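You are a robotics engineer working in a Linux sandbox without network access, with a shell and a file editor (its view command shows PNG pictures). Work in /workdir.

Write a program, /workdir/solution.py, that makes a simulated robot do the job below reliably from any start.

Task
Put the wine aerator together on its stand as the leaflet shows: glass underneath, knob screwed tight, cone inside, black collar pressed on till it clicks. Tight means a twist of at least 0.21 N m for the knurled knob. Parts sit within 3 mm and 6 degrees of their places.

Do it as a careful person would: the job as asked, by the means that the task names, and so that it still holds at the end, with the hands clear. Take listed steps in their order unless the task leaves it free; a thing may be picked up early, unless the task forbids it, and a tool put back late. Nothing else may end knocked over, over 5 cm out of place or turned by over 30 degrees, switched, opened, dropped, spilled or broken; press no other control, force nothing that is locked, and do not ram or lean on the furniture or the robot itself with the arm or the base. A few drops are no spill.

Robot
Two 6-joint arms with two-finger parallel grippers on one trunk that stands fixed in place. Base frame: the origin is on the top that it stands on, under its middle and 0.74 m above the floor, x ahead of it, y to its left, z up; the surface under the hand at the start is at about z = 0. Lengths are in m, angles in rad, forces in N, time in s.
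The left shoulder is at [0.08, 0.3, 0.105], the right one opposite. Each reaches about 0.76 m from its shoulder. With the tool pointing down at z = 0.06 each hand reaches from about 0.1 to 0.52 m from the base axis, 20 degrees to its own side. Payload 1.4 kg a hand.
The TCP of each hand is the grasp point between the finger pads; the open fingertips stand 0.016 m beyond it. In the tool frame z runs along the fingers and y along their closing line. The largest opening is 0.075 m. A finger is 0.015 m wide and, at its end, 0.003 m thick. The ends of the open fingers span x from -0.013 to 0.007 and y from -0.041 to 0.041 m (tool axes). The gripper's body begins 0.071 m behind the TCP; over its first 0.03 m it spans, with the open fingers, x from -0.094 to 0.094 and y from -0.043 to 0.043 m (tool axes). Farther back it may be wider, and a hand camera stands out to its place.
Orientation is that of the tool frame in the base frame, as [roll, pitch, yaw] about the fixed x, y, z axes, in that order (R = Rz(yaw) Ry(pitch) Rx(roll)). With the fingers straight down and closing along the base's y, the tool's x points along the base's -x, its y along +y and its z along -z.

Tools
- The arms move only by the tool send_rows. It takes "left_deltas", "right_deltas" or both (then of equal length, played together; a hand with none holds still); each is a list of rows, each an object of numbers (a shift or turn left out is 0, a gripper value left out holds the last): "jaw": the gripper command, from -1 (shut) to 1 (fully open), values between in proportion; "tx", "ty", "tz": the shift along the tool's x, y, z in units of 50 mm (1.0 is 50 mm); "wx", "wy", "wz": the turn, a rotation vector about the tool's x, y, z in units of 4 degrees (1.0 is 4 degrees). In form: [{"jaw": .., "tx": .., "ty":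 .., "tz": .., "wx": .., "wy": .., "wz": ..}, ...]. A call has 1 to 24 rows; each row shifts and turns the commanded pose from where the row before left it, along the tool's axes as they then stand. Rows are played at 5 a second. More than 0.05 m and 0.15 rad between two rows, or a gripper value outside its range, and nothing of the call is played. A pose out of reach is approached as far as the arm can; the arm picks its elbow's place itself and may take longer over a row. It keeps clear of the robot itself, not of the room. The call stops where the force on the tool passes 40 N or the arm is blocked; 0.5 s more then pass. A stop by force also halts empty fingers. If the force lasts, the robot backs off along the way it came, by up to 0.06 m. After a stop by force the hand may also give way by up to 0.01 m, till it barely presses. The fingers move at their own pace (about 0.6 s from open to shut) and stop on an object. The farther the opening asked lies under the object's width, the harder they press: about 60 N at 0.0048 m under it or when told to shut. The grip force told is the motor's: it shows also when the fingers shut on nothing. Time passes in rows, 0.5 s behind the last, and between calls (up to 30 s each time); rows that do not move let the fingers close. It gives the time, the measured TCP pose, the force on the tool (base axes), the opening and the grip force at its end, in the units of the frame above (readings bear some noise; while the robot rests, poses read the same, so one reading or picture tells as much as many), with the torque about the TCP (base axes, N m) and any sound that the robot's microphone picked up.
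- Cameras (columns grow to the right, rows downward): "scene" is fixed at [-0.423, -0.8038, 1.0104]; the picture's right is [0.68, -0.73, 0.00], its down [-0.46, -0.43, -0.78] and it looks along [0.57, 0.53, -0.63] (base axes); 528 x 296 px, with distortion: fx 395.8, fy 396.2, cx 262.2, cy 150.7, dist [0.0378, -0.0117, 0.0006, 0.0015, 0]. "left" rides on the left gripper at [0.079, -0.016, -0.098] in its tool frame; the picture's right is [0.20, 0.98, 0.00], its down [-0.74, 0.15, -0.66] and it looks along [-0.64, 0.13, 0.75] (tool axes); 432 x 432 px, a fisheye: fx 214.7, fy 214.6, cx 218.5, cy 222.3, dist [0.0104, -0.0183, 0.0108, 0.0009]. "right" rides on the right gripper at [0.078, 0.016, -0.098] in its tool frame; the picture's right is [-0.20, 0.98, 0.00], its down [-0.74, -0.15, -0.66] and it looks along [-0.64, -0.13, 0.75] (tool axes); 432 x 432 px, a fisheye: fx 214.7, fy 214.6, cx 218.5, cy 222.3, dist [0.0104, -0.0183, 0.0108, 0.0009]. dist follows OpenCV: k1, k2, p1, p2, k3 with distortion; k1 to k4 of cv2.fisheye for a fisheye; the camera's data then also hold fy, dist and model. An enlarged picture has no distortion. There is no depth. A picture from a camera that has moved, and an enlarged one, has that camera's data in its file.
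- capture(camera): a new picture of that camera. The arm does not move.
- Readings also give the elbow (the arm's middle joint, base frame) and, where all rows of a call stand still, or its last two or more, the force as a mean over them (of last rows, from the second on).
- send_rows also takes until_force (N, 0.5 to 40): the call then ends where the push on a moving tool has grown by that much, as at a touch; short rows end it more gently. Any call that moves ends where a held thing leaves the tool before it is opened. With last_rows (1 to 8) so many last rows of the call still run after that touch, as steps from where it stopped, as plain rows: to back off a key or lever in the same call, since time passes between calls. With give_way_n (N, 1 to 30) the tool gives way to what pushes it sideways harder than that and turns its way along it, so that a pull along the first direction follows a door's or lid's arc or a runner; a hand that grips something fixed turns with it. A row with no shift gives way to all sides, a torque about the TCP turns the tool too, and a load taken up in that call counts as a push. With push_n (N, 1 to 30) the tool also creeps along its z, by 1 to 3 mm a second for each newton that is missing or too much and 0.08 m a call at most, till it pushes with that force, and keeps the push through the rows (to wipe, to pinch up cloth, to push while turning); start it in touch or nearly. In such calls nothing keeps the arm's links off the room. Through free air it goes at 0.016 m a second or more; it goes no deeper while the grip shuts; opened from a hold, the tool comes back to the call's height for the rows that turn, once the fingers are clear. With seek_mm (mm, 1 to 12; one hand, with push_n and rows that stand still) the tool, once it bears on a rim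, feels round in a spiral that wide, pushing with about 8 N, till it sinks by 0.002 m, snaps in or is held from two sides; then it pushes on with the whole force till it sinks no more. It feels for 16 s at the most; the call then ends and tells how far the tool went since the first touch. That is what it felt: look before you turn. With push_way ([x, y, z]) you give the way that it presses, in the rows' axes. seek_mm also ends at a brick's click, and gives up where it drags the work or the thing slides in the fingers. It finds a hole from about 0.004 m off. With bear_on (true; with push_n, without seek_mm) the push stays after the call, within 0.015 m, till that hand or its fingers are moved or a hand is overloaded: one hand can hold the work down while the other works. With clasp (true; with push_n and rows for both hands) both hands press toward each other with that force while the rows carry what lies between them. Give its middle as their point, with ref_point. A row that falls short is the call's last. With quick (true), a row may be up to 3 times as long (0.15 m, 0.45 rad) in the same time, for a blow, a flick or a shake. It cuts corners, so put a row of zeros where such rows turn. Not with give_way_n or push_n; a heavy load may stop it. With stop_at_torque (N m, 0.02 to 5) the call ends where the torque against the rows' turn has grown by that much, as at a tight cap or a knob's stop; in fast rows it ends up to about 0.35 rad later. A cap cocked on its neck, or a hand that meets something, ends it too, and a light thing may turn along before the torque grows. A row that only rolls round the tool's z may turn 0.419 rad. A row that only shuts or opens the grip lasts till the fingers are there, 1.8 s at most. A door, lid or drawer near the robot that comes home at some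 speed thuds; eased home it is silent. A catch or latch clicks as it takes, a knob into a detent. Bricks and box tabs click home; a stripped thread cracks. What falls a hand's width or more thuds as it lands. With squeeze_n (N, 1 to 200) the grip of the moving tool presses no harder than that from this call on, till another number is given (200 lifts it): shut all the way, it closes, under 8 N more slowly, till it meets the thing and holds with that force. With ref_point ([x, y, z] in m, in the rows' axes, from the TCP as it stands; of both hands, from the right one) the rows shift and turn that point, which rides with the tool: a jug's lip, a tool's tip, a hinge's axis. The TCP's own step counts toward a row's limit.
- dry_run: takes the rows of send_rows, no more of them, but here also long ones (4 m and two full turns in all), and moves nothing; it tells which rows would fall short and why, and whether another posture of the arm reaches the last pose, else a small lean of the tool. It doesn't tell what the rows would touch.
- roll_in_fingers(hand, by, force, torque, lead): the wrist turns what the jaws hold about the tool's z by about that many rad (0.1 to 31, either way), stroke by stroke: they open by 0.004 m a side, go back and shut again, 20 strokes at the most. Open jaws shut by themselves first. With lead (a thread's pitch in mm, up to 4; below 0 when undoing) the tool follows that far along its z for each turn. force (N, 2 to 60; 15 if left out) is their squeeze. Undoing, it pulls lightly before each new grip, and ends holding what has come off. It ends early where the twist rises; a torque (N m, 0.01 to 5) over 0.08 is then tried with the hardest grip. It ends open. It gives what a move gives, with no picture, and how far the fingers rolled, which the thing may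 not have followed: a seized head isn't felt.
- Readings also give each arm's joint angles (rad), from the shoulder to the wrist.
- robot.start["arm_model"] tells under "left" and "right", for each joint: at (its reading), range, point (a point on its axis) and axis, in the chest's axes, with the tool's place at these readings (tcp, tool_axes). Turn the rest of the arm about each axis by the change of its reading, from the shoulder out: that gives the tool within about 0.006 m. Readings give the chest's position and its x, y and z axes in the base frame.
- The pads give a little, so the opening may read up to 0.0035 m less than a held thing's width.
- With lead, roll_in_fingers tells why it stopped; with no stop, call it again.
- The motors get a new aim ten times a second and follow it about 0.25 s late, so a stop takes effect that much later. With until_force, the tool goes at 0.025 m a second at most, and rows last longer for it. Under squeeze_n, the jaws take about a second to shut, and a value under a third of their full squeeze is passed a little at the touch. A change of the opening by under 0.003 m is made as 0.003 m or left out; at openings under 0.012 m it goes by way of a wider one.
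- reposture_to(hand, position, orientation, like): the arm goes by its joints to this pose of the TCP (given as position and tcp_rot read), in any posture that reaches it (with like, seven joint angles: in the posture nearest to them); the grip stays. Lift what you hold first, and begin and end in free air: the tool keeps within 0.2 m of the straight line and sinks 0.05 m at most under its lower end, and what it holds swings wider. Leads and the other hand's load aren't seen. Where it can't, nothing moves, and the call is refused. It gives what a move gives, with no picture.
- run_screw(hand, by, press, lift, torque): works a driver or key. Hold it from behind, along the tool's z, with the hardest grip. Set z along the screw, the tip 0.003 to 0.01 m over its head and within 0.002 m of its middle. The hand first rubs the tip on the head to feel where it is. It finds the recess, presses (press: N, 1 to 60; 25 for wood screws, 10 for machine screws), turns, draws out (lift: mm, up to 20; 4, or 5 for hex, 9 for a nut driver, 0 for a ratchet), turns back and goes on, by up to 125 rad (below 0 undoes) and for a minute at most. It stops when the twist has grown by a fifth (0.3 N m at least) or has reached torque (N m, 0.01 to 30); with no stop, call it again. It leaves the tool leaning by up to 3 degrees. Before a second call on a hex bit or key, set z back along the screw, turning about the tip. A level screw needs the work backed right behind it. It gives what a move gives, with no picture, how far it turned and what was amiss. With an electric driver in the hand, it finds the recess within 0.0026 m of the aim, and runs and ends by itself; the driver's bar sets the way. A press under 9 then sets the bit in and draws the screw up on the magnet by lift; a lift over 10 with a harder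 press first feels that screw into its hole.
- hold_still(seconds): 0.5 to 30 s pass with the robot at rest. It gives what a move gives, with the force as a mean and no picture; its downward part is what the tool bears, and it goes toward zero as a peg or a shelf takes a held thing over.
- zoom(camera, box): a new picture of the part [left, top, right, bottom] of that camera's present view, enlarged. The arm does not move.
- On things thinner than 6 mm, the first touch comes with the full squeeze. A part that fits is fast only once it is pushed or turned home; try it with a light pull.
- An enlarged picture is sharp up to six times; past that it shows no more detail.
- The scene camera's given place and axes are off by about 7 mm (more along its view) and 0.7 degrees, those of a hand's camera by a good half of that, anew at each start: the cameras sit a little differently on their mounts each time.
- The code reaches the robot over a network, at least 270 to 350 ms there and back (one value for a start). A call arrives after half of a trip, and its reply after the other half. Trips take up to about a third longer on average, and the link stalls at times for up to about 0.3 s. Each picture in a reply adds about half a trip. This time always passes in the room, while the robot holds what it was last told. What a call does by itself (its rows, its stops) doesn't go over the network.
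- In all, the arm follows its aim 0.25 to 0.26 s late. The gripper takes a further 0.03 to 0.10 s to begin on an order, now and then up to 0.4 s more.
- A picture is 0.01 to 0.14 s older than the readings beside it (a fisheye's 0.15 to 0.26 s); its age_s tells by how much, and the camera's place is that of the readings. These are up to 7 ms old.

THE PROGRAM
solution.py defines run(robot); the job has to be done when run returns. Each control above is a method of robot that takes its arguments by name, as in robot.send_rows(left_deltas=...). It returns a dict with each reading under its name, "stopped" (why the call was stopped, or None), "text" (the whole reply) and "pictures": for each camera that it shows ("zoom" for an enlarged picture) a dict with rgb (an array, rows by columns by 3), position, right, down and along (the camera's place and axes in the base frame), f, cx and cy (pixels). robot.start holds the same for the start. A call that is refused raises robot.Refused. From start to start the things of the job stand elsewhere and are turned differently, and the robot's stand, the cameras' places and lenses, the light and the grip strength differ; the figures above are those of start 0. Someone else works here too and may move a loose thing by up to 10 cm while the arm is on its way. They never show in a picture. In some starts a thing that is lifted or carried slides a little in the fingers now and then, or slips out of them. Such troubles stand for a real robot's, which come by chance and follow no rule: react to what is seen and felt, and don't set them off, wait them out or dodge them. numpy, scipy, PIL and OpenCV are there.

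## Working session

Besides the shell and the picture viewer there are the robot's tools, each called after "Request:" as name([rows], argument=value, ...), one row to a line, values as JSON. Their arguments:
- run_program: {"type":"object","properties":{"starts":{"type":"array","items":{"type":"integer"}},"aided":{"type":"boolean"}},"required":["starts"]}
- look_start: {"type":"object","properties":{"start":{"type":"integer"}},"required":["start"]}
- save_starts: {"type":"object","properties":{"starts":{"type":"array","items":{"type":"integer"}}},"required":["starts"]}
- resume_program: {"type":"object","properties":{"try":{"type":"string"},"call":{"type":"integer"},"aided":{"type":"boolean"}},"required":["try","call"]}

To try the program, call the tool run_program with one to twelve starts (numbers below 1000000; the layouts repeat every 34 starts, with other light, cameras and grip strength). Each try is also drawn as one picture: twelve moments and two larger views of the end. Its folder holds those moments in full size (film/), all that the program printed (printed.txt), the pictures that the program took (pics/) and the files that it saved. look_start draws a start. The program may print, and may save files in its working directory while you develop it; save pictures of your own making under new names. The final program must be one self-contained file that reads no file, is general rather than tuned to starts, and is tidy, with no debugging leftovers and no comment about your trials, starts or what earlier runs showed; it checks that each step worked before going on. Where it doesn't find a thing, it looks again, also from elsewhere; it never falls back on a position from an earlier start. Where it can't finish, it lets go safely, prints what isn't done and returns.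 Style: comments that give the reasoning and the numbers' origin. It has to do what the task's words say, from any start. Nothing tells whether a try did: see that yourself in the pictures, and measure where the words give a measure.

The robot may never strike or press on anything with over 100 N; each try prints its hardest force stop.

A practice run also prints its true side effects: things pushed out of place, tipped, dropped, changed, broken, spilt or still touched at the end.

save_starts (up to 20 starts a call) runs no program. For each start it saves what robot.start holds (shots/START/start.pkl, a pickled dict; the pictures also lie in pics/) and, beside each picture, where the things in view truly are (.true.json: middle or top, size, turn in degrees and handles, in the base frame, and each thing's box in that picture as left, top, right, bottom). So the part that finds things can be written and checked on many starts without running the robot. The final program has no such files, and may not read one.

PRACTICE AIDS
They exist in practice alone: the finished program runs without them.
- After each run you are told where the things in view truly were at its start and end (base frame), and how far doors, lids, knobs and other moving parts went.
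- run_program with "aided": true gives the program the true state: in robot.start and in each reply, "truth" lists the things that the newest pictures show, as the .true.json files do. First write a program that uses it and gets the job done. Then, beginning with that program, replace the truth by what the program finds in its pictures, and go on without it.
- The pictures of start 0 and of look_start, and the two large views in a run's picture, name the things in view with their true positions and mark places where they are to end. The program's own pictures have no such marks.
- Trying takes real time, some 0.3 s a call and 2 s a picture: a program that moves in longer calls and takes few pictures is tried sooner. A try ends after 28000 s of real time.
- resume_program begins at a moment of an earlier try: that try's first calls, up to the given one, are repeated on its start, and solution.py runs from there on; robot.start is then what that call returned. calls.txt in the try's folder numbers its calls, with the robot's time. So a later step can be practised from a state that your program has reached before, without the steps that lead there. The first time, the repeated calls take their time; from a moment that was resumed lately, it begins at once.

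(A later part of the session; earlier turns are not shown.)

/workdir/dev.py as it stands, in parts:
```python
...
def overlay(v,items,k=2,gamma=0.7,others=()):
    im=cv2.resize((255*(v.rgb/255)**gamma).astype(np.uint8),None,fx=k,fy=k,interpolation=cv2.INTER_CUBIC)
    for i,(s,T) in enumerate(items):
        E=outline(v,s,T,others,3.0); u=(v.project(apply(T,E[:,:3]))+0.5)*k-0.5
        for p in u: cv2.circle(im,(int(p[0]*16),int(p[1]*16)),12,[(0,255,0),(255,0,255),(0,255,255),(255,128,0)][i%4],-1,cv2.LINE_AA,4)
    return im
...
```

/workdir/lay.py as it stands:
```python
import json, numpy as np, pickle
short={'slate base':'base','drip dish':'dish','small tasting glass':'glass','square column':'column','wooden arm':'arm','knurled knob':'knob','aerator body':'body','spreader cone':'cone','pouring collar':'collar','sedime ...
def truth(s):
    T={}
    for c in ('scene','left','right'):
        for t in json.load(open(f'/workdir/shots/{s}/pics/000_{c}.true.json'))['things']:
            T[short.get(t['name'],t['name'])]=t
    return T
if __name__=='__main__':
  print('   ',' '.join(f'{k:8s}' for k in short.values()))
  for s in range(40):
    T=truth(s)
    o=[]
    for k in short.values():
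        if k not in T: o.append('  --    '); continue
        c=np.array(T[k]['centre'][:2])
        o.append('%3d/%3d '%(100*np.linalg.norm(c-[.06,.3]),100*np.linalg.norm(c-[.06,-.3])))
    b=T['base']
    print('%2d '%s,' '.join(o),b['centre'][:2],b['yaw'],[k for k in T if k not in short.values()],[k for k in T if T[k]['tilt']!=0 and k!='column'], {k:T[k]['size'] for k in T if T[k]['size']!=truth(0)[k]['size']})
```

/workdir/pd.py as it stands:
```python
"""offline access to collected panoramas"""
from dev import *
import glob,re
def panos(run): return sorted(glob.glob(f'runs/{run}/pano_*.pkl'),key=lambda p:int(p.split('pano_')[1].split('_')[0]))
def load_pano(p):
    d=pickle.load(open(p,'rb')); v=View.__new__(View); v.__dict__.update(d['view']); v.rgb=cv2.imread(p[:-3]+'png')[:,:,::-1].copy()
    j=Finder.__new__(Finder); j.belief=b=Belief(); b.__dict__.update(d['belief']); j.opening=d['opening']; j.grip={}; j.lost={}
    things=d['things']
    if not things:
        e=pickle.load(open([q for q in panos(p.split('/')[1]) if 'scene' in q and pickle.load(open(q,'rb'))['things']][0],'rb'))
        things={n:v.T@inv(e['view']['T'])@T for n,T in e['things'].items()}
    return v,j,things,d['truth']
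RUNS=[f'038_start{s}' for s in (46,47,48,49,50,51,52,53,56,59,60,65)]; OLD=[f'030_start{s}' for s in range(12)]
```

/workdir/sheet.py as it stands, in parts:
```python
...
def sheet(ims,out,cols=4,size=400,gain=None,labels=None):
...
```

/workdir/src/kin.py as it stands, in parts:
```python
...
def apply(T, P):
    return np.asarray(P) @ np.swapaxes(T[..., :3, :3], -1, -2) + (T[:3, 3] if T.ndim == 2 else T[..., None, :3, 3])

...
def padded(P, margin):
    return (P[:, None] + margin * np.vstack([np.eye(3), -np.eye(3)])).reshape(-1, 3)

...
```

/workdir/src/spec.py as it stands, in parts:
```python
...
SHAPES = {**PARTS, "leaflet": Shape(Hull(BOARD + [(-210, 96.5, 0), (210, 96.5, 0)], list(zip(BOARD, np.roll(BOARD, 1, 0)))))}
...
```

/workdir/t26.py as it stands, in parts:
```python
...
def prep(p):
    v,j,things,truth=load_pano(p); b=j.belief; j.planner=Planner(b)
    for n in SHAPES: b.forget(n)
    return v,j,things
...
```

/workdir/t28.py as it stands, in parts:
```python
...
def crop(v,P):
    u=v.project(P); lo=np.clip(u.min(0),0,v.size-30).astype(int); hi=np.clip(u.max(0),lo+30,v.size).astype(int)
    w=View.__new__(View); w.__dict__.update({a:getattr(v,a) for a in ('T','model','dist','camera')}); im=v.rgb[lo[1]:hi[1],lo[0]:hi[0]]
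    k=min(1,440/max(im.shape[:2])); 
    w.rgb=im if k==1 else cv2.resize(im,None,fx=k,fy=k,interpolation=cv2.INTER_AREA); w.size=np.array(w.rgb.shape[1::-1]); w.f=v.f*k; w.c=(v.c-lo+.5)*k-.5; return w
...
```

```bash
cd /workdir && cat src/kin.py src/body.py exp/harness.py exp/e12.py exp/e16.py exp/util.py mk.sh
```

```text
import collections
import contextlib
import copy
import dataclasses
import functools
import itertools
import re

import cv2
import numpy as np
from scipy.sparse.csgraph import dijkstra
from scipy.spatial import ConvexHull, cKDTree
from scipy.spatial.transform import Rotation

UP = np.array([0.0, 0.0, 1.0])

def unit(v):
    v = np.asarray(v, float)
    return v / np.maximum(np.linalg.norm(v, axis=-1, keepdims=True), 1e-12)

def rot(v):
    return Rotation.from_rotvec(v).as_matrix()

def rotvec(R):
    return Rotation.from_matrix(R).as_rotvec()

def pose(R=np.eye(3), p=(0, 0, 0)):
    R, p = np.asarray(R, float), np.asarray(p, float)
    T = np.zeros(np.broadcast_shapes(R.shape[:-2], p.shape[:-1]) + (4, 4))
    T[..., :3, :3], T[..., :3, 3], T[..., 3, 3] = R, p, 1
    return T

def inv(T):
    Rt = np.swapaxes(T[..., :3, :3], -1, -2)
    return pose(Rt, -(Rt @ T[..., :3, 3:])[..., 0])

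def apply(T, P):
    return np.asarray(P) @ np.swapaxes(T[..., :3, :3], -1, -2) + (T[:3, 3] if T.ndim == 2 else T[..., None, :3, 3])

def turn(axis, a):
    a = np.asarray(a, float)
    i, j = (axis + 1) % 3, (axis + 2) % 3
    T = np.zeros(a.shape + (4, 4))
    T[..., axis, axis] = T[..., 3, 3] = 1
    T[..., i, i] = T[..., j, j] = np.cos(a)
    T[..., j, i] = np.sin(a)
    T[..., i, j] = -np.sin(a)
    return T

def shift(x=0.0, y=0.0, z=0.0):
    return pose(p=(x, y, z))

SIDE = {"left": 1, "right": -1}
OTHER = {"left": "right", "right": "left"}
UPPER, FORE, FORE_UP, WRIST = 0.264, 0.245, 0.06, 0.0739
TCP_OFF = np.array([0.044, 0.0, 0.1662])
Q_LOW = np.array([-2.583, -1.536, 0.035, -1.536, -1.536, -2.059])
Q_HIGH = np.array([3.019, 2.059, 3.054, 1.536, 1.536, 2.059])

def links(hand, q):
    q = np.asarray(q, float)
    s = SIDE[hand]
    a = shift(0.06, 0.3 * s, 0.105) @ turn(2, -s * q[..., 0]) @ shift(0.02) @ turn(1, q[..., 1])
    b = a @ shift(z=UPPER) @ turn(1, q[..., 2])
    c = b @ shift(-FORE_UP, 0, FORE) @ turn(1, q[..., 3])
    d = c @ shift(z=WRIST) @ turn(0, -s * q[..., 4])
    e = d @ turn(2, -s * q[..., 5]) @ pose(p=TCP_OFF)
    return a, b, c, d, e

def fk(hand, q):
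    return links(hand, q)[-1]

def ik(hand, T):
    s = SIDE[hand]
    R = T[..., :3, :3]
    w = T[..., :3, 3] - R @ TCP_OFF - [0.06, 0.3 * s, 0.105]
    yaw = np.arctan2(w[..., 1], w[..., 0])
    R = turn(2, -yaw)[..., :3, :3] @ R
    side = -np.arcsin(np.clip(R[..., 1, 2], -1, 1))
    pitch = np.arctan2(R[..., 0, 2], R[..., 2, 2]) % (2 * np.pi)
    roll = np.arctan2(R[..., 1, 0], R[..., 1, 1])
    r = np.hypot(w[..., 0], w[..., 1]) - 0.02 - WRIST * np.sin(pitch)
    z = w[..., 2] - WRIST * np.cos(pitch)
    fore = np.hypot(FORE, FORE_UP)
    c = (r * r + z * z - UPPER ** 2 - fore ** 2) / (2 * UPPER * fore)
    bend = np.arccos(np.clip(c, -1, 0.98))
    q1 = np.arctan2(r, z) - np.arctan2(fore * np.sin(bend), UPPER + fore * np.cos(bend))
    q2 = bend + np.arctan2(FORE_UP, FORE)
    q = np.stack([-s * yaw, q1, q2, pitch - q1 - q2, -s * side, -s * roll], -1)
    margin = np.minimum(q - Q_LOW, Q_HIGH - q).min(-1)
    return q, np.minimum(margin, np.where(c < 0.98, bend - 0.35, 0.83 - c))

def read_pose(r, hand):
    return pose(Rotation.from_euler("xyz", r[hand + "_tcp_rot"]).as_matrix(), r[hand + "_position"])

def read_joints(r, hand):
    return np.array(r[hand + "_joint angles"])[[0, 1, 3, 4, 5, 6]] - [0, 0, 0, 0, np.pi / 2, 0]

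def padded(P, margin):
    return (P[:, None] + margin * np.vstack([np.eye(3), -np.eye(3)])).reshape(-1, 3)

def skew(p):
    return np.cross(np.eye(3), p)

def joint_twists(hand, q):
    a, b, c, d, _ = links(hand, q)
    s = SIDE[hand]
    axes = np.array([-s * UP, a[:3, 1], b[:3, 1], c[:3, 1], -s * d[:3, 0], -s * d[:3, 2]])
    points = np.array([[0.06, 0.3 * s, 0], a[:3, 3], b[:3, 3], c[:3, 3], d[:3, 3], d[:3, 3]])
    return np.c_[np.cross(points, axes), axes].T

def own_twists(T):
    R = T[:3, :3]
    return np.block([[R, skew(T[:3, 3]) @ R], [np.zeros((3, 3)), R]])

def about(p):
    return np.block([[np.eye(3), -skew(p)], [np.zeros((3, 3)), np.eye(3)]])

def between(A, B):
    return np.r_[B[:3, 3] - A[:3, 3], rotvec(B[:3, :3] @ A[:3, :3].T)]

def line(A, B, step, angle=0.1):
    d = between(A, B)
    n = int(max(1, np.ceil(np.linalg.norm(d[:3]) / step), np.ceil(np.linalg.norm(d[3:]) / angle)))
    u = np.arange(1, n + 1)[:, None] / n
    return pose(rot(u * d[3:]) @ A[:3, :3], A[:3, 3] + u * d[:3])

class Hull:
    """A convex solid given by its corners in mm, with those of its edges that show well."""

    def __init__(self, points, lines=()):
        self.points, self.lines = np.array(points) / 1000, np.array(lines).reshape(-1, 2, 3) / 1000
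        self.planes = np.unique(ConvexHull(self.points).equations.round(6), axis=0)

    def distance(self, P):
        return (P @ self.planes[:, :3].T + self.planes[:, 3]).max(-1)

    def edges(self, eye, step):
        return np.vstack([np.zeros((0, 7))] + [edge_points(a, b, step, 1) for a, b in self.lines])

    def corners(self):
        return np.array([self.points.min(0), self.points.max(0)])


class Balls:
    """A rough stand-in for a part of the robot."""
    clear = False

    def __init__(self, centres, radii):
        self.centres, self.radii = centres, radii

    def distance(self, P):
        square = (P * P).sum(-1)[..., None] - 2 * P @ self.centres.T + (self.centres ** 2).sum(1)
        return (np.sqrt(np.maximum(square, 0)) - self.radii).min(-1)

    def hides(self, P, eye, slack):
        way, to = unit(P - eye), self.centres - eye
        along = way @ to.T
        near = (to * to).sum(1) - along ** 2 < (self.radii + slack) ** 2
        return (near & (along > 0) & (along < np.linalg.norm(P - eye, axis=1)[:, None])).any(1)


def chain(a, b, n):
    return np.linspace(a, b, n) / 1000


# A finger in tool axes, y counted from its inner face: a wedge for the tip and one for the root.
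TIP = [(5.4, 0, 16), (6.8, 2.4, 16), (-4.3, 0, 16), (-4.3, 2.4, 16), (7.2, 0.4, -15), (8, 7.3, -15), (-30.7, 0.8, -15), (-30.7, 5, -15)]
ROOT = TIP[4:] + [(7, 2.9, -50), (7.7, 22.3, -50), (-62, 2, -41), (-62, 12, -45), (-92, 2, -48), (-92, 22, -66), (7, 22, -66), (7, 2, -66), (-92, 2, -66)]
FINGER_EDGES = [((5.4, -0.1, 16), (7.2, 0.4, -15)), ((7.2, 0.4, -15), (7, 2.9, -50)), ((6.8, 2.4, 16), (7.4, 4.6, 0)),
                ((7.4, 4.6, 0), (8, 7.3, -15)), ((8, 7.3, -15), (7.7, 22.3, -50)), ((-4.3, -0.4, 16), (-42, 1.3, -28.2)),
                ((5.4, -0.1, 16), (6.8, 2.4, 16)), ((5.4, -0.1, 16), (-4.3, -0.4, 16))]
PALM = [(x, y, z) for x in (-94, 7) for y in (-43, 43) for z in (-66, -101)]


@functools.lru_cache(64)
def gripper(opening_mm, clear=False):
    def placed(points, side):
        return (np.array(points) + [0, opening_mm / 2, 0]) * [1, side, 1]

    tips = [Hull(placed(TIP, side), placed(FINGER_EDGES, side)) for side in (1, -1)]
    return Shape(*tips, *[Hull(placed(ROOT, side)) for side in (1, -1)], Hull(PALM), clear=clear)


def balls(*groups):
    """Rows of x, y, z, radius, and the air that is to be left round the ball."""
    return np.vstack([np.c_[points, np.full(len(points), r / 1000), np.full(len(points), air / 1000)] for points, r, air in groups])


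FINGER_BALLS = balls((chain((4.5, 1.5, 14.5), (-3, 1.5, 14.5), 2), 1.8, 1.5),
                     (chain((4.5, 2.5, 7), (4, 4, -15), 4), 3.3, 1.5), (chain((-8, 2, 7), (-27, 3, -15), 4), 2.8, 1.5),
                     (chain((1, 7, -26), (-2, 12, -55), 3), 9, 3), (chain((-35, 5, -28), (-83, 12, -57), 5), 9, 4),
                     (chain((-25, 10, -45), (-55, 12, -57), 2), 12, 3))
HAND_BALLS = balls(*[(chain((-8, y, -83), (-78, y, -83), 4), 20, 6) for y in (-27, 0, 27)],
                   (chain((-44, 0, -110), (-44, 0, -200), 4), 35, 10), (chain((0, 0, -118), (55, 0, -112), 3), 16, 6))
CAMERA_BALL = {hand: balls((chain((83, -20 * s, -108), (0, 0, 0), 1), 20, 8)) for hand, s in SIDE.items()}
UPPER_BALLS = balls((chain((0, 0, 90), (0, 0, 264), 5), 42, 15))
FORE_BALLS = balls((chain((-60, 0, 40), (-60, 0, 245), 6), 36, 15))
WRIST_BALLS = balls((chain((-50, 0, 74), (0, 0, 74), 2), 36, 12))
FOOT_BALLS = {hand: balls((chain((60, 300 * s, 15), (60, 300 * s, 55), 2), 45, 0), (chain((80, 300 * s, 105), (0, 0, 0), 1), 52, 0))
              for hand, s in SIDE.items()}
MAST_BALLS = balls((chain((0, 0, 10), (0, 0, 45), 2), 58, 0), (chain((0, 0, 80), (-135, 0, 540), 16), 28, 0),
                   (chain((-135, 0, 570), (-135, 0, 680), 4), 30, 0), (chain((-80, -30, 700), (-80, 30, 700), 2), 60, 0))


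def guard_distance(P):
    """How far points are from the arms' feet and shoulders, as large as the robot's own guard takes them to be."""
    P = np.stack([P[..., 0], abs(P[..., 1]) - 0.3, P[..., 2]], -1)
    foot = np.linalg.norm(np.maximum(abs(P - [0.055, 0, 0]) - [0.045, 0.11, 0.064], 0), axis=-1)
    return np.minimum(foot, np.linalg.norm(P - [0.08, 0, 0.105], axis=-1) - 0.066)


def arm_balls(hand, q, opening, load=None):
    """Centres, radii and wanted air of the balls that cover an arm; load holds more of them in tool axes."""
    a, b, c, _, e = links(hand, q)
    finger = FINGER_BALLS + [0, opening / 2, 0, 0, 0]
    tool = np.vstack([finger, finger * [1, -1, 1, 1, 1], HAND_BALLS, CAMERA_BALL[hand]] + ([] if load is None else [load]))
    groups = ((a, UPPER_BALLS), (b, FORE_BALLS), (c, WRIST_BALLS), (e, tool))
    table = np.vstack([g for _, g in groups])
    return np.concatenate([apply(T, g[:, :3]) for T, g in groups], -2), table[:, 3], table[:, 4]
import pickle,time,traceback,os
class Spy:
    """counts calls, keeps the last truth"""
    def __init__(s,robot,n=0): s.robot=robot; s.start=robot.start; s.Refused=robot.Refused; s.n=n; s.truth=tru(robot.start); s.clock=robot.start['clock']; s.job=None; s.fresh=set(s.truth); s.was_held=set(); s.last=None
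    def __getattr__(s,k):
        f=getattr(s.robot,k)
        def g(**a):
            if s.clock>2600: raise RuntimeError('too long')
            s.n+=1; r=f(**a); t=tru(r); s.clock=r.get('clock',s.clock); s.last=r
            if k!='send_rows': s.fresh=set(t)
            for n,v in t.items():
                o=s.truth.get(n); held=s.job is not None and s.job.belief.parent.get(n) in SIDE
                if o and not held and n not in s.was_held and (np.linalg.norm(np.subtract(v['centre'],o['centre']))>.0035 or abs(v['tilt']-o['tilt'])>5) and n!='knob':
                    print('   MOVED',s.n,n,o['centre'],'->',v['centre'],o['yaw'],v['yaw'],'tilt',v['tilt'])
                s.was_held=(set(s.was_held)-{n})|({n} if held else set())
            s.truth.update(t)
            if k=='send_rows':
                extra=[l for l in r['text'].split('\n') if not l.startswith(('left_','right_','clock','chest','stops so far','left joints allow','right joints allow'))]
                if any(extra): print('   TEXT',s.n,' | '.join(extra)[:300])
            return r
        return g
def dev(base):
  class Dev(base):
    fits=[]
    def say(s,*a): print('%3d %4.0fs cpu%4.0f'%(s.robot.n,s.robot.clock,time.process_time()),*a,flush=True)
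    def note(s,view,name,T0,T,q,m,n,cov=None):
        t=s.robot.truth.get(name); e=''
        if t: e=(1000*(apply(T,SHAPES[name].middle)-t['centre'])).round(0)
        print('      fit%d@%d %s %s q=%.2f m=%.1f n=%d move'%(len(s.fits),s.robot.n,view.camera,name,q,m,n),err(T0,T),'vs truth',e)
        s.fits.append(dict(view={k:getattr(view,k) for k in ('T','f','c','model','dist','size','camera')},name=name,T0=T0,T=T,q=q,m=m,n=n,cov=cov,call=s.robot.n,truth=dict(s.robot.truth),
            things={k:s.belief.pose(k) for k in SHAPES if k in s.belief.local},parent=dict(s.belief.parent),hands={h:(s.belief.pose(h),s.opening[h],s.belief.joints[h]+s.belief.correction(h)) for h in SIDE}))
    def dump(s): pickle.dump(s.fits,open('fits.pkl','wb'))
    def advance(s,name):
        s.checkpoint(); super().advance(name)
    def checkpoint(s):
        def plain(v):
            if isinstance(v,View): return ('View',{a:getattr(v,a) for a in ('rgb','T','f','c','model','dist','size')})
            if isinstance(v,Grip): return ('Grip',v.__dict__)
            if isinstance(v,dict): return {k:plain(x) for k,x in v.items()}
            return v
        p=s.planner
        d=dict(belief=s.belief.__dict__,planner=dict(rest=p.rest,failed=p.failed,barred=p.barred,free=p.free.points,table=p.table.points),truth=s.robot.truth,
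               more=plain({k:v for k,v in s.__dict__.items() if k not in ('belief','planner','robot','reply')}))
        pickle.dump(d,open('ck_%d.pkl'%s.robot.n,'wb')); s.dump()
  return Dev
def restore(cls,robot,run,n):
    d=pickle.load(open(f'/workdir/runs/{run}/ck_{n}.pkl','rb')); s=cls.__new__(cls); s.robot=Spy(robot,n); s.robot.job=s; s.robot.truth={**d['truth'],**s.robot.truth}
    s.belief=Belief(); s.belief.__dict__.update(d['belief'])
    def full(v):
        if isinstance(v,tuple) and len(v)==2 and v[0]=='View': o=View.__new__(View); o.__dict__.update(v[1]); return o
        if isinstance(v,tuple) and len(v)==2 and v[0]=='Grip': return Grip(**{'bite':np.zeros(3),'turns':0,**v[1]})
        if isinstance(v,dict): return {k:full(x) for k,x in v.items()}
        return v
    s.__dict__.update(full(d['more'])); s.planner=p=Planner(s.belief); p.rest=d['planner']['rest']; p.failed=d['planner']['failed']; p.barred=d['planner'].get('barred',p.barred); p.free=ConvexHull(d['planner']['free']); p.table=ConvexHull(d['planner']['table'])
    s.reply=robot.start
    return s
WORK=np.array([(x,y,z) for x in np.arange(-.1,.8,.02) for y in np.arange(-.74,.75,.02) for z in (0,.09) if np.hypot(x-.06,abs(y)-.3)<.75 and np.hypot(x,y)<.88])
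class Aided:
    """finds things by the truth"""
    def keep(j,cam,P=WORK,tag=''):
        v=j.panorama(cam,P)
        if v is None: return
        k=j.robot.n; cv2.imwrite(f'pano_{k}_{cam}{tag}.png',v.rgb[:,:,::-1]); b=j.belief
        pickle.dump(dict(view={a:getattr(v,a) for a in ('T','f','c','model','dist','size','camera')},truth=dict(j.robot.truth),belief=b.__dict__,opening=j.opening,
            things={n:b.pose(n) for n in SHAPES if n in b.local}),open(f'pano_{k}_{cam}{tag}.pkl','wb'))
    def from_truth(j,n):
        t=j.robot.truth[n]; T=truth_pose(t,n); b=j.belief
        if n=='column' and t['tilt']>45:
            for cam in ('scene','left','right'):
                v=j.picture(cam,np.array(t['centre'])+.1*np.vstack([np.eye(3),-np.eye(3)])); best=(0,T)
                for a in np.arange(0,360,12):
                    T=truth_pose(dict(t,yaw=a),n); b.put(n,None,T,on_table(T,4,0)); b.parent[n]=None
                    c=pose(p=t['centre']); sc=j.screens(cam,n); E=outline(v,SHAPES[n],T,sc)
                    if len(E)>40:
                        T0,D=b.seen_from(n,cam+' camera'); q=locate(v,SHAPES[n],T,D@b.P@D.T+spread([6,6,.3],[.3,.3,5]),sc)[2]
                        if q>best[0]: best=(q,T)
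                T=best[1]
                if best[0]>.28: break
        b.put(n,None,T,on_table(T,8,6 if n in TURNED else 0))
    def survey(j):
        for h in SIDE: j.find_fingers(h)
        if COLLECT:
            for c in ('scene','left','right'): j.keep(c,tag='_first')
        for n in sorted(j.robot.truth,key=lambda n:n=='column'):
            if n=='column': j.look('scene',['base'])
            T=truth_pose(j.robot.truth[n],n); j.belief.put(n,None,T,on_table(T,8,3 if n in TURNED else 0))
        for n in ('base','column','body','arm','collar','dish','sieve','cone','knob','glass','leaflet'):
            if n in j.belief.local: j.look('scene',[n])
        for h in SIDE:
            v=j.blank(h)
            for n in ('base','arm','body','collar','column','dish'):
                if n in j.belief.local: j.measure(v,n)
        j.planner.map_room()
        for h in SIDE: j.planner.choose_rest(h)
        if COLLECT or len(j.robot.truth)<11:
            for h in SIDE: j.to_rest(h)
            for c in ('scene','left','right'): j.keep(c,tag='_rest')
            for n in j.robot.truth:
                if n not in j.belief.local: j.from_truth(n)
            j.planner.map_room()
    def find_lost(j):
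        if not j.lost: return
        for n in [n for n in SHAPES if n in j.lost]:
            P=WORK[np.linalg.norm(WORK[:,:2]-j.lost[n][:2],axis=1)<.16]
            for c in ("scene","left","right"): j.keep(c,P,"_lost"+n)
            t=j.robot.truth[n]; print('   LOST',n,'last',j.lost.pop(n).round(3),t['centre'],t['yaw'],t['tilt'],t['foot_top_z'])
            if n!='base' and np.linalg.norm(apply(j.belief.pose(STEPS[n].on)@seat_of(n),SHAPES[n].middle)-t['centre'])<.012 if n in STEPS and STEPS[n].on in j.belief.local else False:
                j.belief.put(n,STEPS[n].on,seat_of(n),play_of(n,2,2)); j.look_aside('left',[n]); j.look('left',[n])
            elif t['foot_top_z'][0]>.004 or (t['tilt']>5 and n!='column'): raise RuntimeError('tumbled')
            else: j.from_truth(n); j.look('scene',[n])
COLLECT=True

def logged(f):
    """run f with all prints going to log.txt; print only a digest"""
    import sys,io
    out=sys.stdout; sys.stdout=open('log.txt','w',buffering=1)
    try: f()
    except Exception: traceback.print_exc(file=sys.stdout)
    sys.stdout.close(); sys.stdout=out
    L=open('log.txt').read().split('\n')
    print('\n'.join(l[:130] for l in [l for l in L[:-3] if l.startswith(('Trouble',))][:4]+L[-3:]))
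def run(robot):
    class J(Aided,Job): pass
    def f():
        j=dev(J)(Spy(robot)); j.robot.job=j
        try: j.work()
        finally: j.say('DONE',j.done); j.dump()
    logged(f)
def run(robot):
    def f():
        j=dev(Job)(Spy(robot)); j.robot.job=j; b=j.belief
        try: j.survey()
        finally:
            o=[]
            for n,S in SHAPES.items():
                t=j.robot.truth.get(n)
                if n not in b.local: o.append(n+' MISSING')
                elif t:
                    T=b.pose(n); d=np.linalg.norm(apply(T,S.middle)-t['centre']); U=truth_pose(t,n); k=2*(n=='column')
                    a=np.degrees(np.arccos(np.clip(T[:2,k]@U[:2,k],-1,1))) if n in TURNED else 0
                    if d>.025 or a>8: o.append('%s %.0fmm %.0fdeg'%(n,d*1000,a))
            j.say('DONE',o); j.dump()
            import resource; print('rss',resource.getrusage(0).ru_maxrss//1000)
    logged(f)
np.set_printoptions(precision=4,suppress=True,linewidth=170)
def err(A,B):
    return np.r_[1000*(B[:3,3]-A[:3,3]),np.degrees(rotvec(B[:3,:3]@A[:3,:3].T))].round(1)
SHORT={'slate base':'base','drip dish':'dish','small tasting glass':'glass','square column':'column','wooden arm':'arm','knurled knob':'knob','aerator body':'body','spreader cone':'cone','pouring collar':'collar','sediment sieve':'sieve','wine aerator leaflet':'leaflet'}
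def tru(r): return {SHORT.get(t['name'],t['name']):t for t in r.get('truth') or []}
def truth_pose(t,name):
    s=SHAPES[name]; R=turn(2,np.radians(t['yaw']))
    if name=='column' and t['tilt']>45: R=R@turn(1,-np.pi/2)
    return pose(p=t['centre'])@R@pose(p=-s.middle)
#!/bin/bash
# usage: mk.sh [exp files...]  -> solution.py (core + dev files)
cat src/{kin,cam,shape,parts,body,spec,fit,belief,plan,rig,spot,find,job}.py "$@" > solution.py
```

```bash
cd /workdir && cat t31.py && grep -h "BAD \[(" tmp/o1.txt tmp/o2.txt | cut -c1-400; wc -l tmp/o1.txt tmp/o2.txt; ls runs | tail -30; cat mock.py
```

```text
"""scan() on stored panoramas, crops as zooms"""
from t28 import *
for run in sys.argv[1:]:
    known=None
    for p in panos(run)[:7]:
        v,j,things=prep(p); b=j.belief; t=time.time(); j.lost={n:Trace() for n in SHAPES}; log=[]
        def pic(cam,P=None):
            v.T=b.pose(cam+' camera'); z=crop(v,P) if P is not None else copy.copy(v); return z
        j.picture=pic; j.panorama=lambda *a: v.halved(); j.say=lambda *a: log.append(a)
        j.lens={c:View(x) for c,x in pickle.load(open('shots/0/start.pkl','rb'))['pictures'].items()}
        w=v.halved(); free=j.open_pixels(w); spots=SPOTS[sample(w,free,SPOTS)|sample(w,free,SPOTS+.1*UP)]
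        if len(spots)<5: continue
        vis={n:sample(w,free,apply(T,SHAPES[n].skin)).mean() for n,T in things.items()}
        T00=v.T.copy(); j.scan(v.camera,spots,1); v.T=T00; bad=[]; miss=[]
        for n,S in SHAPES.items():
            if n in b.local:
                V=v.T@inv(b.pose(v.camera+' camera'))@b.pose(n); T=things.get(n)
                if T is None or not(np.linalg.norm(apply(V,S.middle)-apply(T,S.middle))<(.05 if n=='leaflet' else .02) and (n not in TURNED or V[:2,2*(n=='column')]@T[:2,2*(n=='column')]>.96)): bad.append((n,None if T is None else err(T,V),[a[3:] for a in log if a[2]==n]))
            elif vis.get(n,0)>(.5 if n=='leaflet' else .8): miss.append((n,[a[4] for a in log if a[2]==n]))
        print(p[14:-4],'%.0fs'%(time.time()-t),len(log),'found',11-len(j.lost),'L'*('leaflet' in b.local),'miss',miss,*(['BAD',bad] if bad else []),flush=True)
47/pano_67_right_1 6s 17 found 6 L miss [] BAD [('column', array([   4.8, -126.5,    0.5,    0.3,   -0.1,  179.9]), [(array([0.226, 0.328]), [(0.33, 'column'), (0.2, 'column'), (0.4, 'column')]), (array([0.231, 0.178]), [(0.23, 'column'), (0.4, 'column'), (0.28, 'column')]), (array([-0.058,  0.484]), [(0.15, 'column')])])]
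51/pano_62_right_1 10s 12 found 3 L miss [('glass', [[(0.03, 'glass')], [(0.02, 'glass')], [(0.01, 'glass')]]), ('arm', [[(0.09, 'arm')]])] BAD [('leaflet', array([-598.7,   26.7,    0.2,    0.1,    0.3,   -9.4]), [(array([0.066, 0.208]), [(0.46, 'leaflet')]), (array([0.53 , 0.208]), [(0.08, 'leaflet')])])]
56/pano_65_scene_2 2s 7 found 1 L miss [] BAD [('leaflet', array([-32.8, -99.6,  -0.5,   0.2,  -0. ,   0.6]), [(array([0.591, 0.239]), [(0.49, 'leaflet')])])]
60/pano_23_scene_0 10s 13 found 8 L miss [] BAD [('column', array([  17.7, -137.8,    9.2,    0. ,   -0.3, -179.7]), [(array([0.259, 0.221]), [(0.32, 'column'), (0.23, 'column'), (0.37, 'column')]), (array([0.286, 0.069]), [(0.23, 'column'), (0.34, 'column'), (0.31, 'column')])])]
  42 tmp/o1.txt
  42 tmp/o2.txt
  84 total
032_start2
033_start4
034_start10
035_start4
036_start10
037_start4
038_start46
038_start47
038_start48
038_start49
038_start50
038_start51
038_start52
038_start53
038_start56
038_start59
038_start60
038_start65
039_start100
039_start69
039_start71
039_start74
039_start77
039_start78
039_start80
039_start86
039_start87
039_start90
039_start93
039_start97
"""kinematic stand-in without pictures: catches python errors and planning gaps in the job's flow"""
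from dev import *
import lay,sys,time
exec(open('exp/harness.py').read())
class Fake:
    class Refused(Exception): pass
    def __init__(s,n):
        s.start=pickle.load(open(f'shots/{n}/start.pkl','rb')); s.r={k:v for k,v in s.start.items() if k!='pictures'}; s.r['text']=''; s.r['stopped']=None
        T=lay.truth(n)
        for k in (n+34,n-34):
            if 0<=k<40: T={**lay.truth(k),**T}
        if n==13: T['sieve']=dict(lay.truth(0)['sieve'],centre=[.4,-.35,.012])
        if n==25: T['body']=dict(lay.truth(0)['body'],centre=[.35,-.32,.043])
        s.start['truth']=list(T.values()); s.T={h:read_pose(s.r,h) for h in SIDE}
    def send_rows(s,left_deltas=None,right_deltas=None,**k):
        h='left' if left_deltas else 'right'; rows=left_deltas or right_deltas; s.r=dict(s.r); s.r['clock']+=.2*len(rows)+.85; s.r['text']=''
        for w in rows:
            s.T[h]=s.T[h]@pose(rot(np.radians(4)*np.array([w.get(a,0) for a in ('wx','wy','wz')])),.05*np.array([w.get(a,0) for a in ('tx','ty','tz')]))
            if 'jaw' in w: s.r[h+'_gripper_width']=(w['jaw']+1)*.0375 if w['jaw']>-1 else s.job.grip[h].width-.001
        s.r[h+'_position']=s.T[h][:3,3]; s.r[h+'_tcp_rot']=Rotation.from_matrix(s.T[h][:3,:3]).as_euler('xyz'); q=ik(h,s.T[h])[0]
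        s.r[h+'_joint angles']=[q[0],q[1],0,q[2],q[3],q[4]+np.pi/2,q[5]]
        b=s.job.belief; s.r[h+'_wrist_torque']=[0,0,.5*(b.parent['knob']=='column' and b.local['knob'][2,3]<KNOB_HOME)]
        if b.parent['collar'] in SIDE: s.job.heard='snap'
        return s.r
    def capture(s,camera): s.r['clock']+=.5; return dict(s.r,pictures=s.start['pictures'])
    def zoom(s,camera,box): s.r['clock']+=.5; return dict(s.r,pictures={'zoom':s.start['pictures'][camera]})
class J(Aided,Job):
    pics=0
    def match(s,*a): return None,None,None
    def measure(s,view,name,roam=False): return True
    def keep(s,*a,**k): pass
    def picture(s,*a): s.pics+=1; return super().picture(*a)
    def say(s,*a):
        if V: print(s.robot.n,*a)
V='-v' in sys.argv
for n in [int(a) for a in sys.argv[1:] if a!='-v']:
    f=Fake(n); j=J(Spy(f)); f.job=j; t=time.time(); 
    j.work(); print(n,len(j.done),'calls',j.robot.n,'pics',j.pics,'clock',round(f.r['clock']),'cpu',round(time.time()-t))
```

```bash
cd /workdir && cat t28.py | head -60; python - <<'E'
import cv2,numpy as np
L=['runs/038_start47/pano_67_right_1.png','runs/038_start51/pano_62_right_1.png','runs/038_start56/pano_65_scene_2.png','runs/038_start60/pano_23_scene_0.png']
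I=[cv2.imread(p) for p in L]
I=[cv2.resize(i,None,fx=min(800/i.shape[1],600/i.shape[0]),fy=min(800/i.shape[1],600/i.shape[0]),interpolation=cv2.INTER_AREA) for i in I]
o=np.zeros((1200,1600,3),np.uint8)
for k,i in enumerate(I): o[k//2*600:k//2*600+i.shape[0],k%2*800:k%2*800+i.shape[1]]=i
cv2.imwrite('tmp/a.png',o)
E
```

```text
"""candidates + fits on crops"""
from t26 import *
def crop(v,P):
    u=v.project(P); lo=np.clip(u.min(0),0,v.size-30).astype(int); hi=np.clip(u.max(0),lo+30,v.size).astype(int)
    w=View.__new__(View); w.__dict__.update({a:getattr(v,a) for a in ('T','model','dist','camera')}); im=v.rgb[lo[1]:hi[1],lo[0]:hi[0]]
    k=min(1,440/max(im.shape[:2])); 
    w.rgb=im if k==1 else cv2.resize(im,None,fx=k,fy=k,interpolation=cv2.INTER_AREA); w.size=np.array(w.rgb.shape[1::-1]); w.f=v.f*k; w.c=(v.c-lo+.5)*k-.5; return w
if __name__=='__main__':
  rec=[]
  for run in sys.argv[2:]:
    for p in panos(run)[:7]:
        v,j,things=prep(p); b=j.belief; w=half(v); t=time.time(); line=[]
        free0=j.open_pixels(w)
        if free0.mean()<.05: continue
        tint=tints(w,free0); wanted=SPOTS[sample(w,free0,SPOTS)|sample(w,free0,SPOTS+.1*UP)]
        if len(wanted)<5: continue
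        for n in COLOURS:
            if n not in things: continue
            free=j.open_pixels(w); S=SHAPES[n]
            T=things[n]; vis=sample(w,free,apply(T,S.skin)).mean()
            def ok(U): 
                return np.linalg.norm(apply(U,S.middle)-apply(T,S.middle))<(.05 if n=='leaflet' else .02) and (n not in TURNED or U[:2,2*(n=='column')]@T[:2,2*(n=='column')]>.96)
            c=[]
            for U,share,score in sightings(w,free,tint,n,RESTS[n][:1],wanted):
                kept=copy.deepcopy(b.__dict__); j.suppose(n,U,v.camera)
                z=crop(v,(apply(U,S.skin)[:,None]+(.012+3*search_step(n))*np.vstack([np.eye(3),-np.eye(3)])).reshape(-1,3))
                q,lesson=j.match(z,n)
                if q: b.learn(*lesson)
                V=v.T@inv(b.pose(v.camera+' camera'))@b.pose(n)
                ne=len(outline(z,S,V,j.screens(v.camera,n)))/max(len(visible_edges(S,apply(inv(V),v.T[:3,3]),4*np.linalg.norm(apply(V,S.middle)-v.T[:3,3])/z.f[0])),1)
                c.append((V,share,score,q or 0,ok(V),ne)); b.__dict__.update(kept)
            rec.append((p,n,vis,c))
            if vis>.8 or n=='leaflet': b.put(n,None,T,spread(0,0))
        print(p[9:-4],'%.0fs'%(time.time()-t),flush=True)
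    pickle.dump(rec,open(sys.argv[1],'wb'))
```

View /workdir/tmp/a.png

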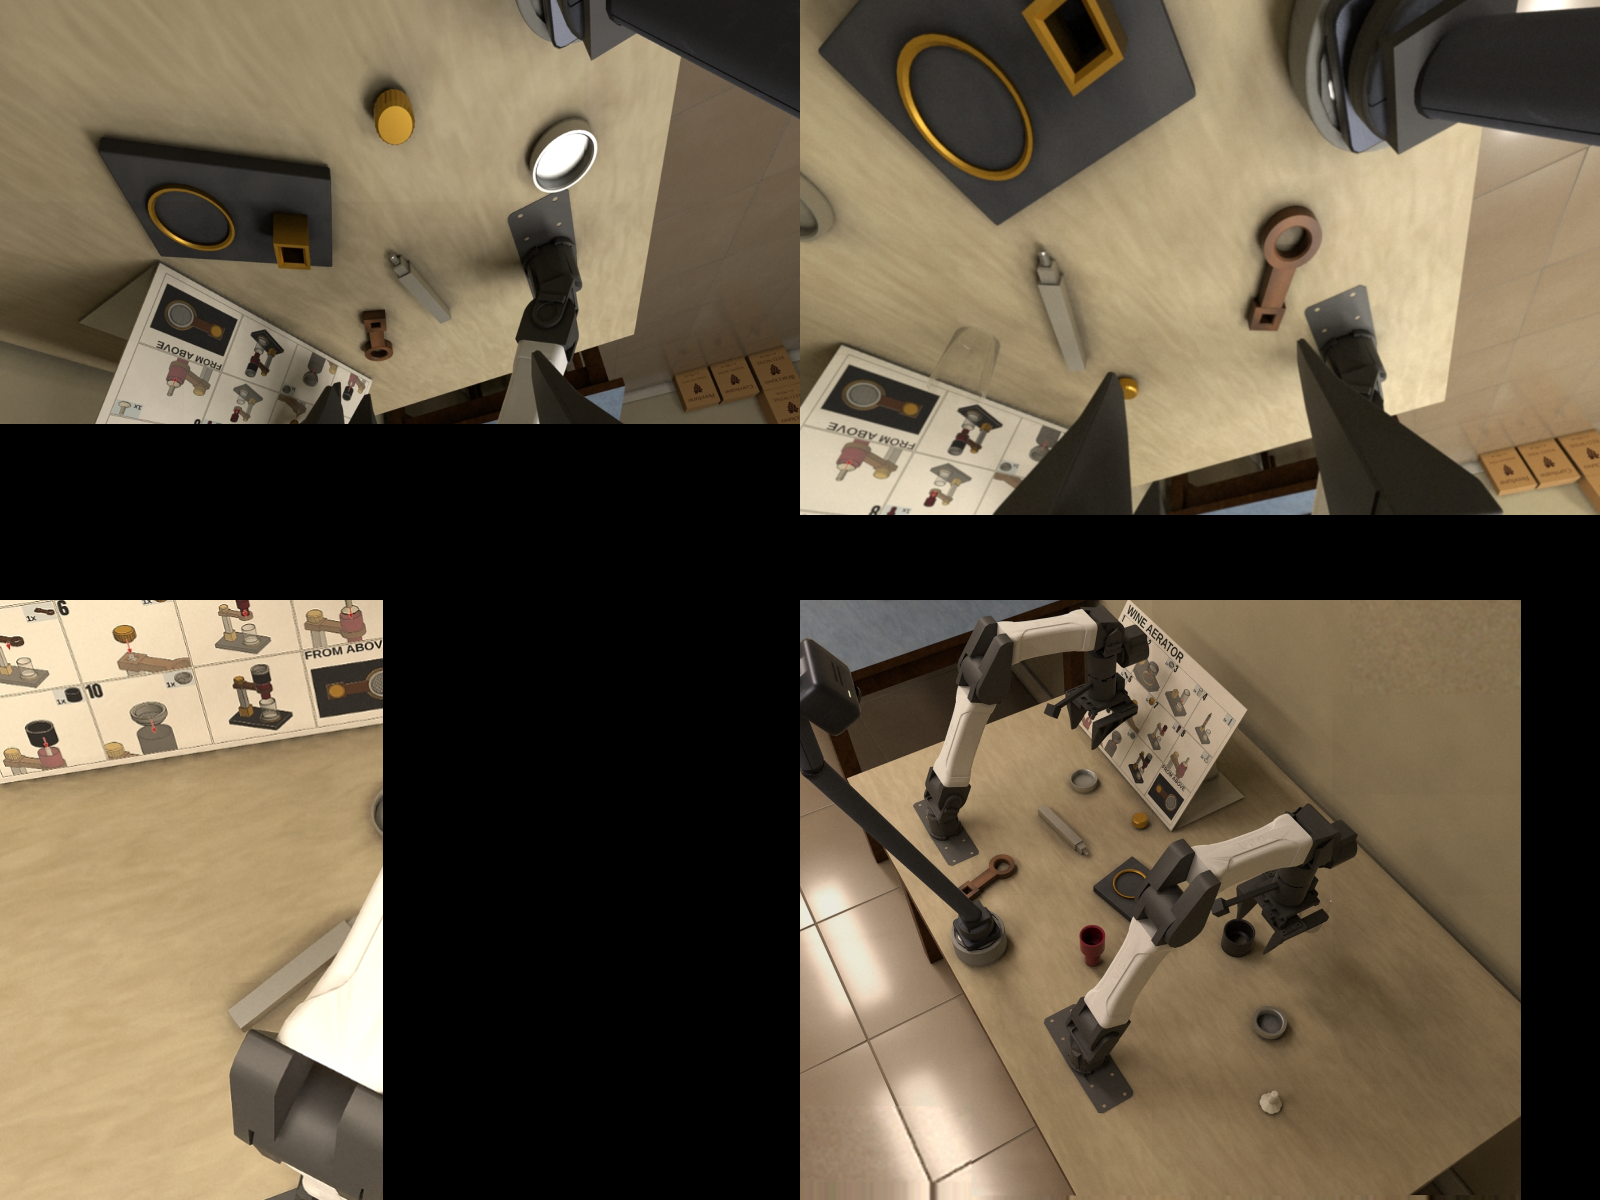

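```bash
cd /workdir && cat t26.py | head -40; cat fv.py | head -40
```

```text
"""candidate ranking on the panoramas"""
from pd import *
import time
def half(v):
    w=copy.copy(v); w.rgb=cv2.resize(v.rgb[:v.size[1]//2*2,:v.size[0]//2*2],None,fx=.5,fy=.5,interpolation=cv2.INTER_AREA); w.size=v.size//2; w.f=v.f/2; w.c=(v.c-.5)/2; return w
def prep(p):
    v,j,things,truth=load_pano(p); b=j.belief; j.planner=Planner(b)
    for n in SHAPES: b.forget(n)
    return v,j,things
if __name__=='__main__':
  rec=[]
  for run in sys.argv[2:]:
    for p in panos(run)[:11]:
        v,j,things=prep(p); b=j.belief; w=half(v); t=time.time(); line=[]
        free0=j.open_pixels(w)
        if free0.mean()<.05: continue
        tint=tints(w,free0); wanted=SPOTS[sample(w,free0,SPOTS)]
        if len(wanted)<5: continue
        for n in COLOURS:
            if n not in things: continue
            free=j.open_pixels(w)
            T=things[n]; vis=sample(w,free,apply(T,SHAPES[n].skin)).mean()
            c=sightings(w,free,tint,n,RESTS[n][:1],wanted)
            def ok(U): 
                return np.linalg.norm(apply(U,SHAPES[n].middle)-apply(T,SHAPES[n].middle))<(.06 if n=='leaflet' else .025) and (n not in TURNED or U[:2,2*(n=='column')]@T[:2,2*(n=='column')]>.9)
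            rank=next((k for k,x in enumerate(c) if ok(x[0])),-1)
            rec.append((p,n,vis,rank,c))
            if vis>.8 and rank!=0: line.append('%s:%d'%(n,rank))
            if vis>.8 or n=='leaflet': b.put(n,None,T,spread(0,0))
        print(p[9:-4],'%.0fs'%(time.time()-t),len(b.local)-3,line,flush=True)
  pickle.dump(rec,open(sys.argv[1],'wb'))
"""fv.py run idx... : overlays of recorded fits (green = fit, magenta = prior)"""
from dev import *
import glob
def fits(run): return pickle.load(open(f'runs/{run}/fits.pkl','rb'))
def view_of(run,f):
    v=View.__new__(View); v.__dict__.update(f['view'])
    p=pic_files(run).get(f['call']) if v.model!='fisheye' or pic_files(run).get(f['call'],'').endswith(v.camera+'.png') else None
    v.rgb=cv2.imread(p or f'runs/{run}/pics/000_{v.camera}.png')[:,:,::-1].copy(); return v
@functools.cache
def pic_files(run):
    calls=[int(l.split()[0]) for l in open(f'runs/{run}/calls.txt') if l.split()[-1] in ('zoom','capture')]
    files=sorted((p for p in glob.glob(f'runs/{run}/pics/*.png') if '/000_' not in p),key=lambda p:int(p.split('/')[-1].split('_')[0]))
    return dict(zip(calls[::-1],files[::-1]))
def screens_of(f):
    o=[(SHAPES[k],T,-.0003) for k,T in f['things'].items() if k!=f['name']]
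    return o+[(gripper(round(op*1000)),T,.0006) for T,op,q in f['hands'].values()]
if __name__=='__main__':
    ims=[];lab=[];run=None;plain=False;cols=4;size=400
    for a in sys.argv[1:]:
        if '_start' in a: run=a; F=fits(run); continue
        if a[0]=='c': cols=int(a[1:]); size=1560//cols; continue
        plain=a[0]=='p'; f=F[int(a.lstrip('p'))]; v=view_of(run,f); s=SHAPES[f['name']]
        ims.append(overlay(v,[] if plain else [(s,f['T'])]+([(s,f['T0'])] if f['q']<.18 or f['m']>15 else []),2,.6,screens_of(f))); lab.append('%s %s %s q%.2f'%(run[4:],a,f['name'],f['q']))
    sheet(ims,'tmp/a.png',cols,size,labels=lab)
```

```bash
cd /workdir && export OMP_NUM_THREADS=1 OPENBLAS_NUM_THREADS=1; ulimit -v 2500000; cat > t34.py <<'E'
from t28 import *
ims=[];lab=[]
for p in ['runs/038_start47/pano_67_right_1.pkl','runs/038_start60/pano_23_scene_0.pkl']:
    p=[x for x in panos(p.split('/')[1]) if x[:-4]==p[:-4]][0]
    v,j,things=prep(p); T=things['column']; S=SHAPES['column']
    z=crop(v,padded(apply(T,S.skin),.04)); ims.append(overlay(z,[(S,T)],2,.6,[])); lab.append('ref')
sheet(ims,'tmp/a.png',2,600,labels=lab)
E
timeout 100 python t34.py
```

```text
(no output)
```

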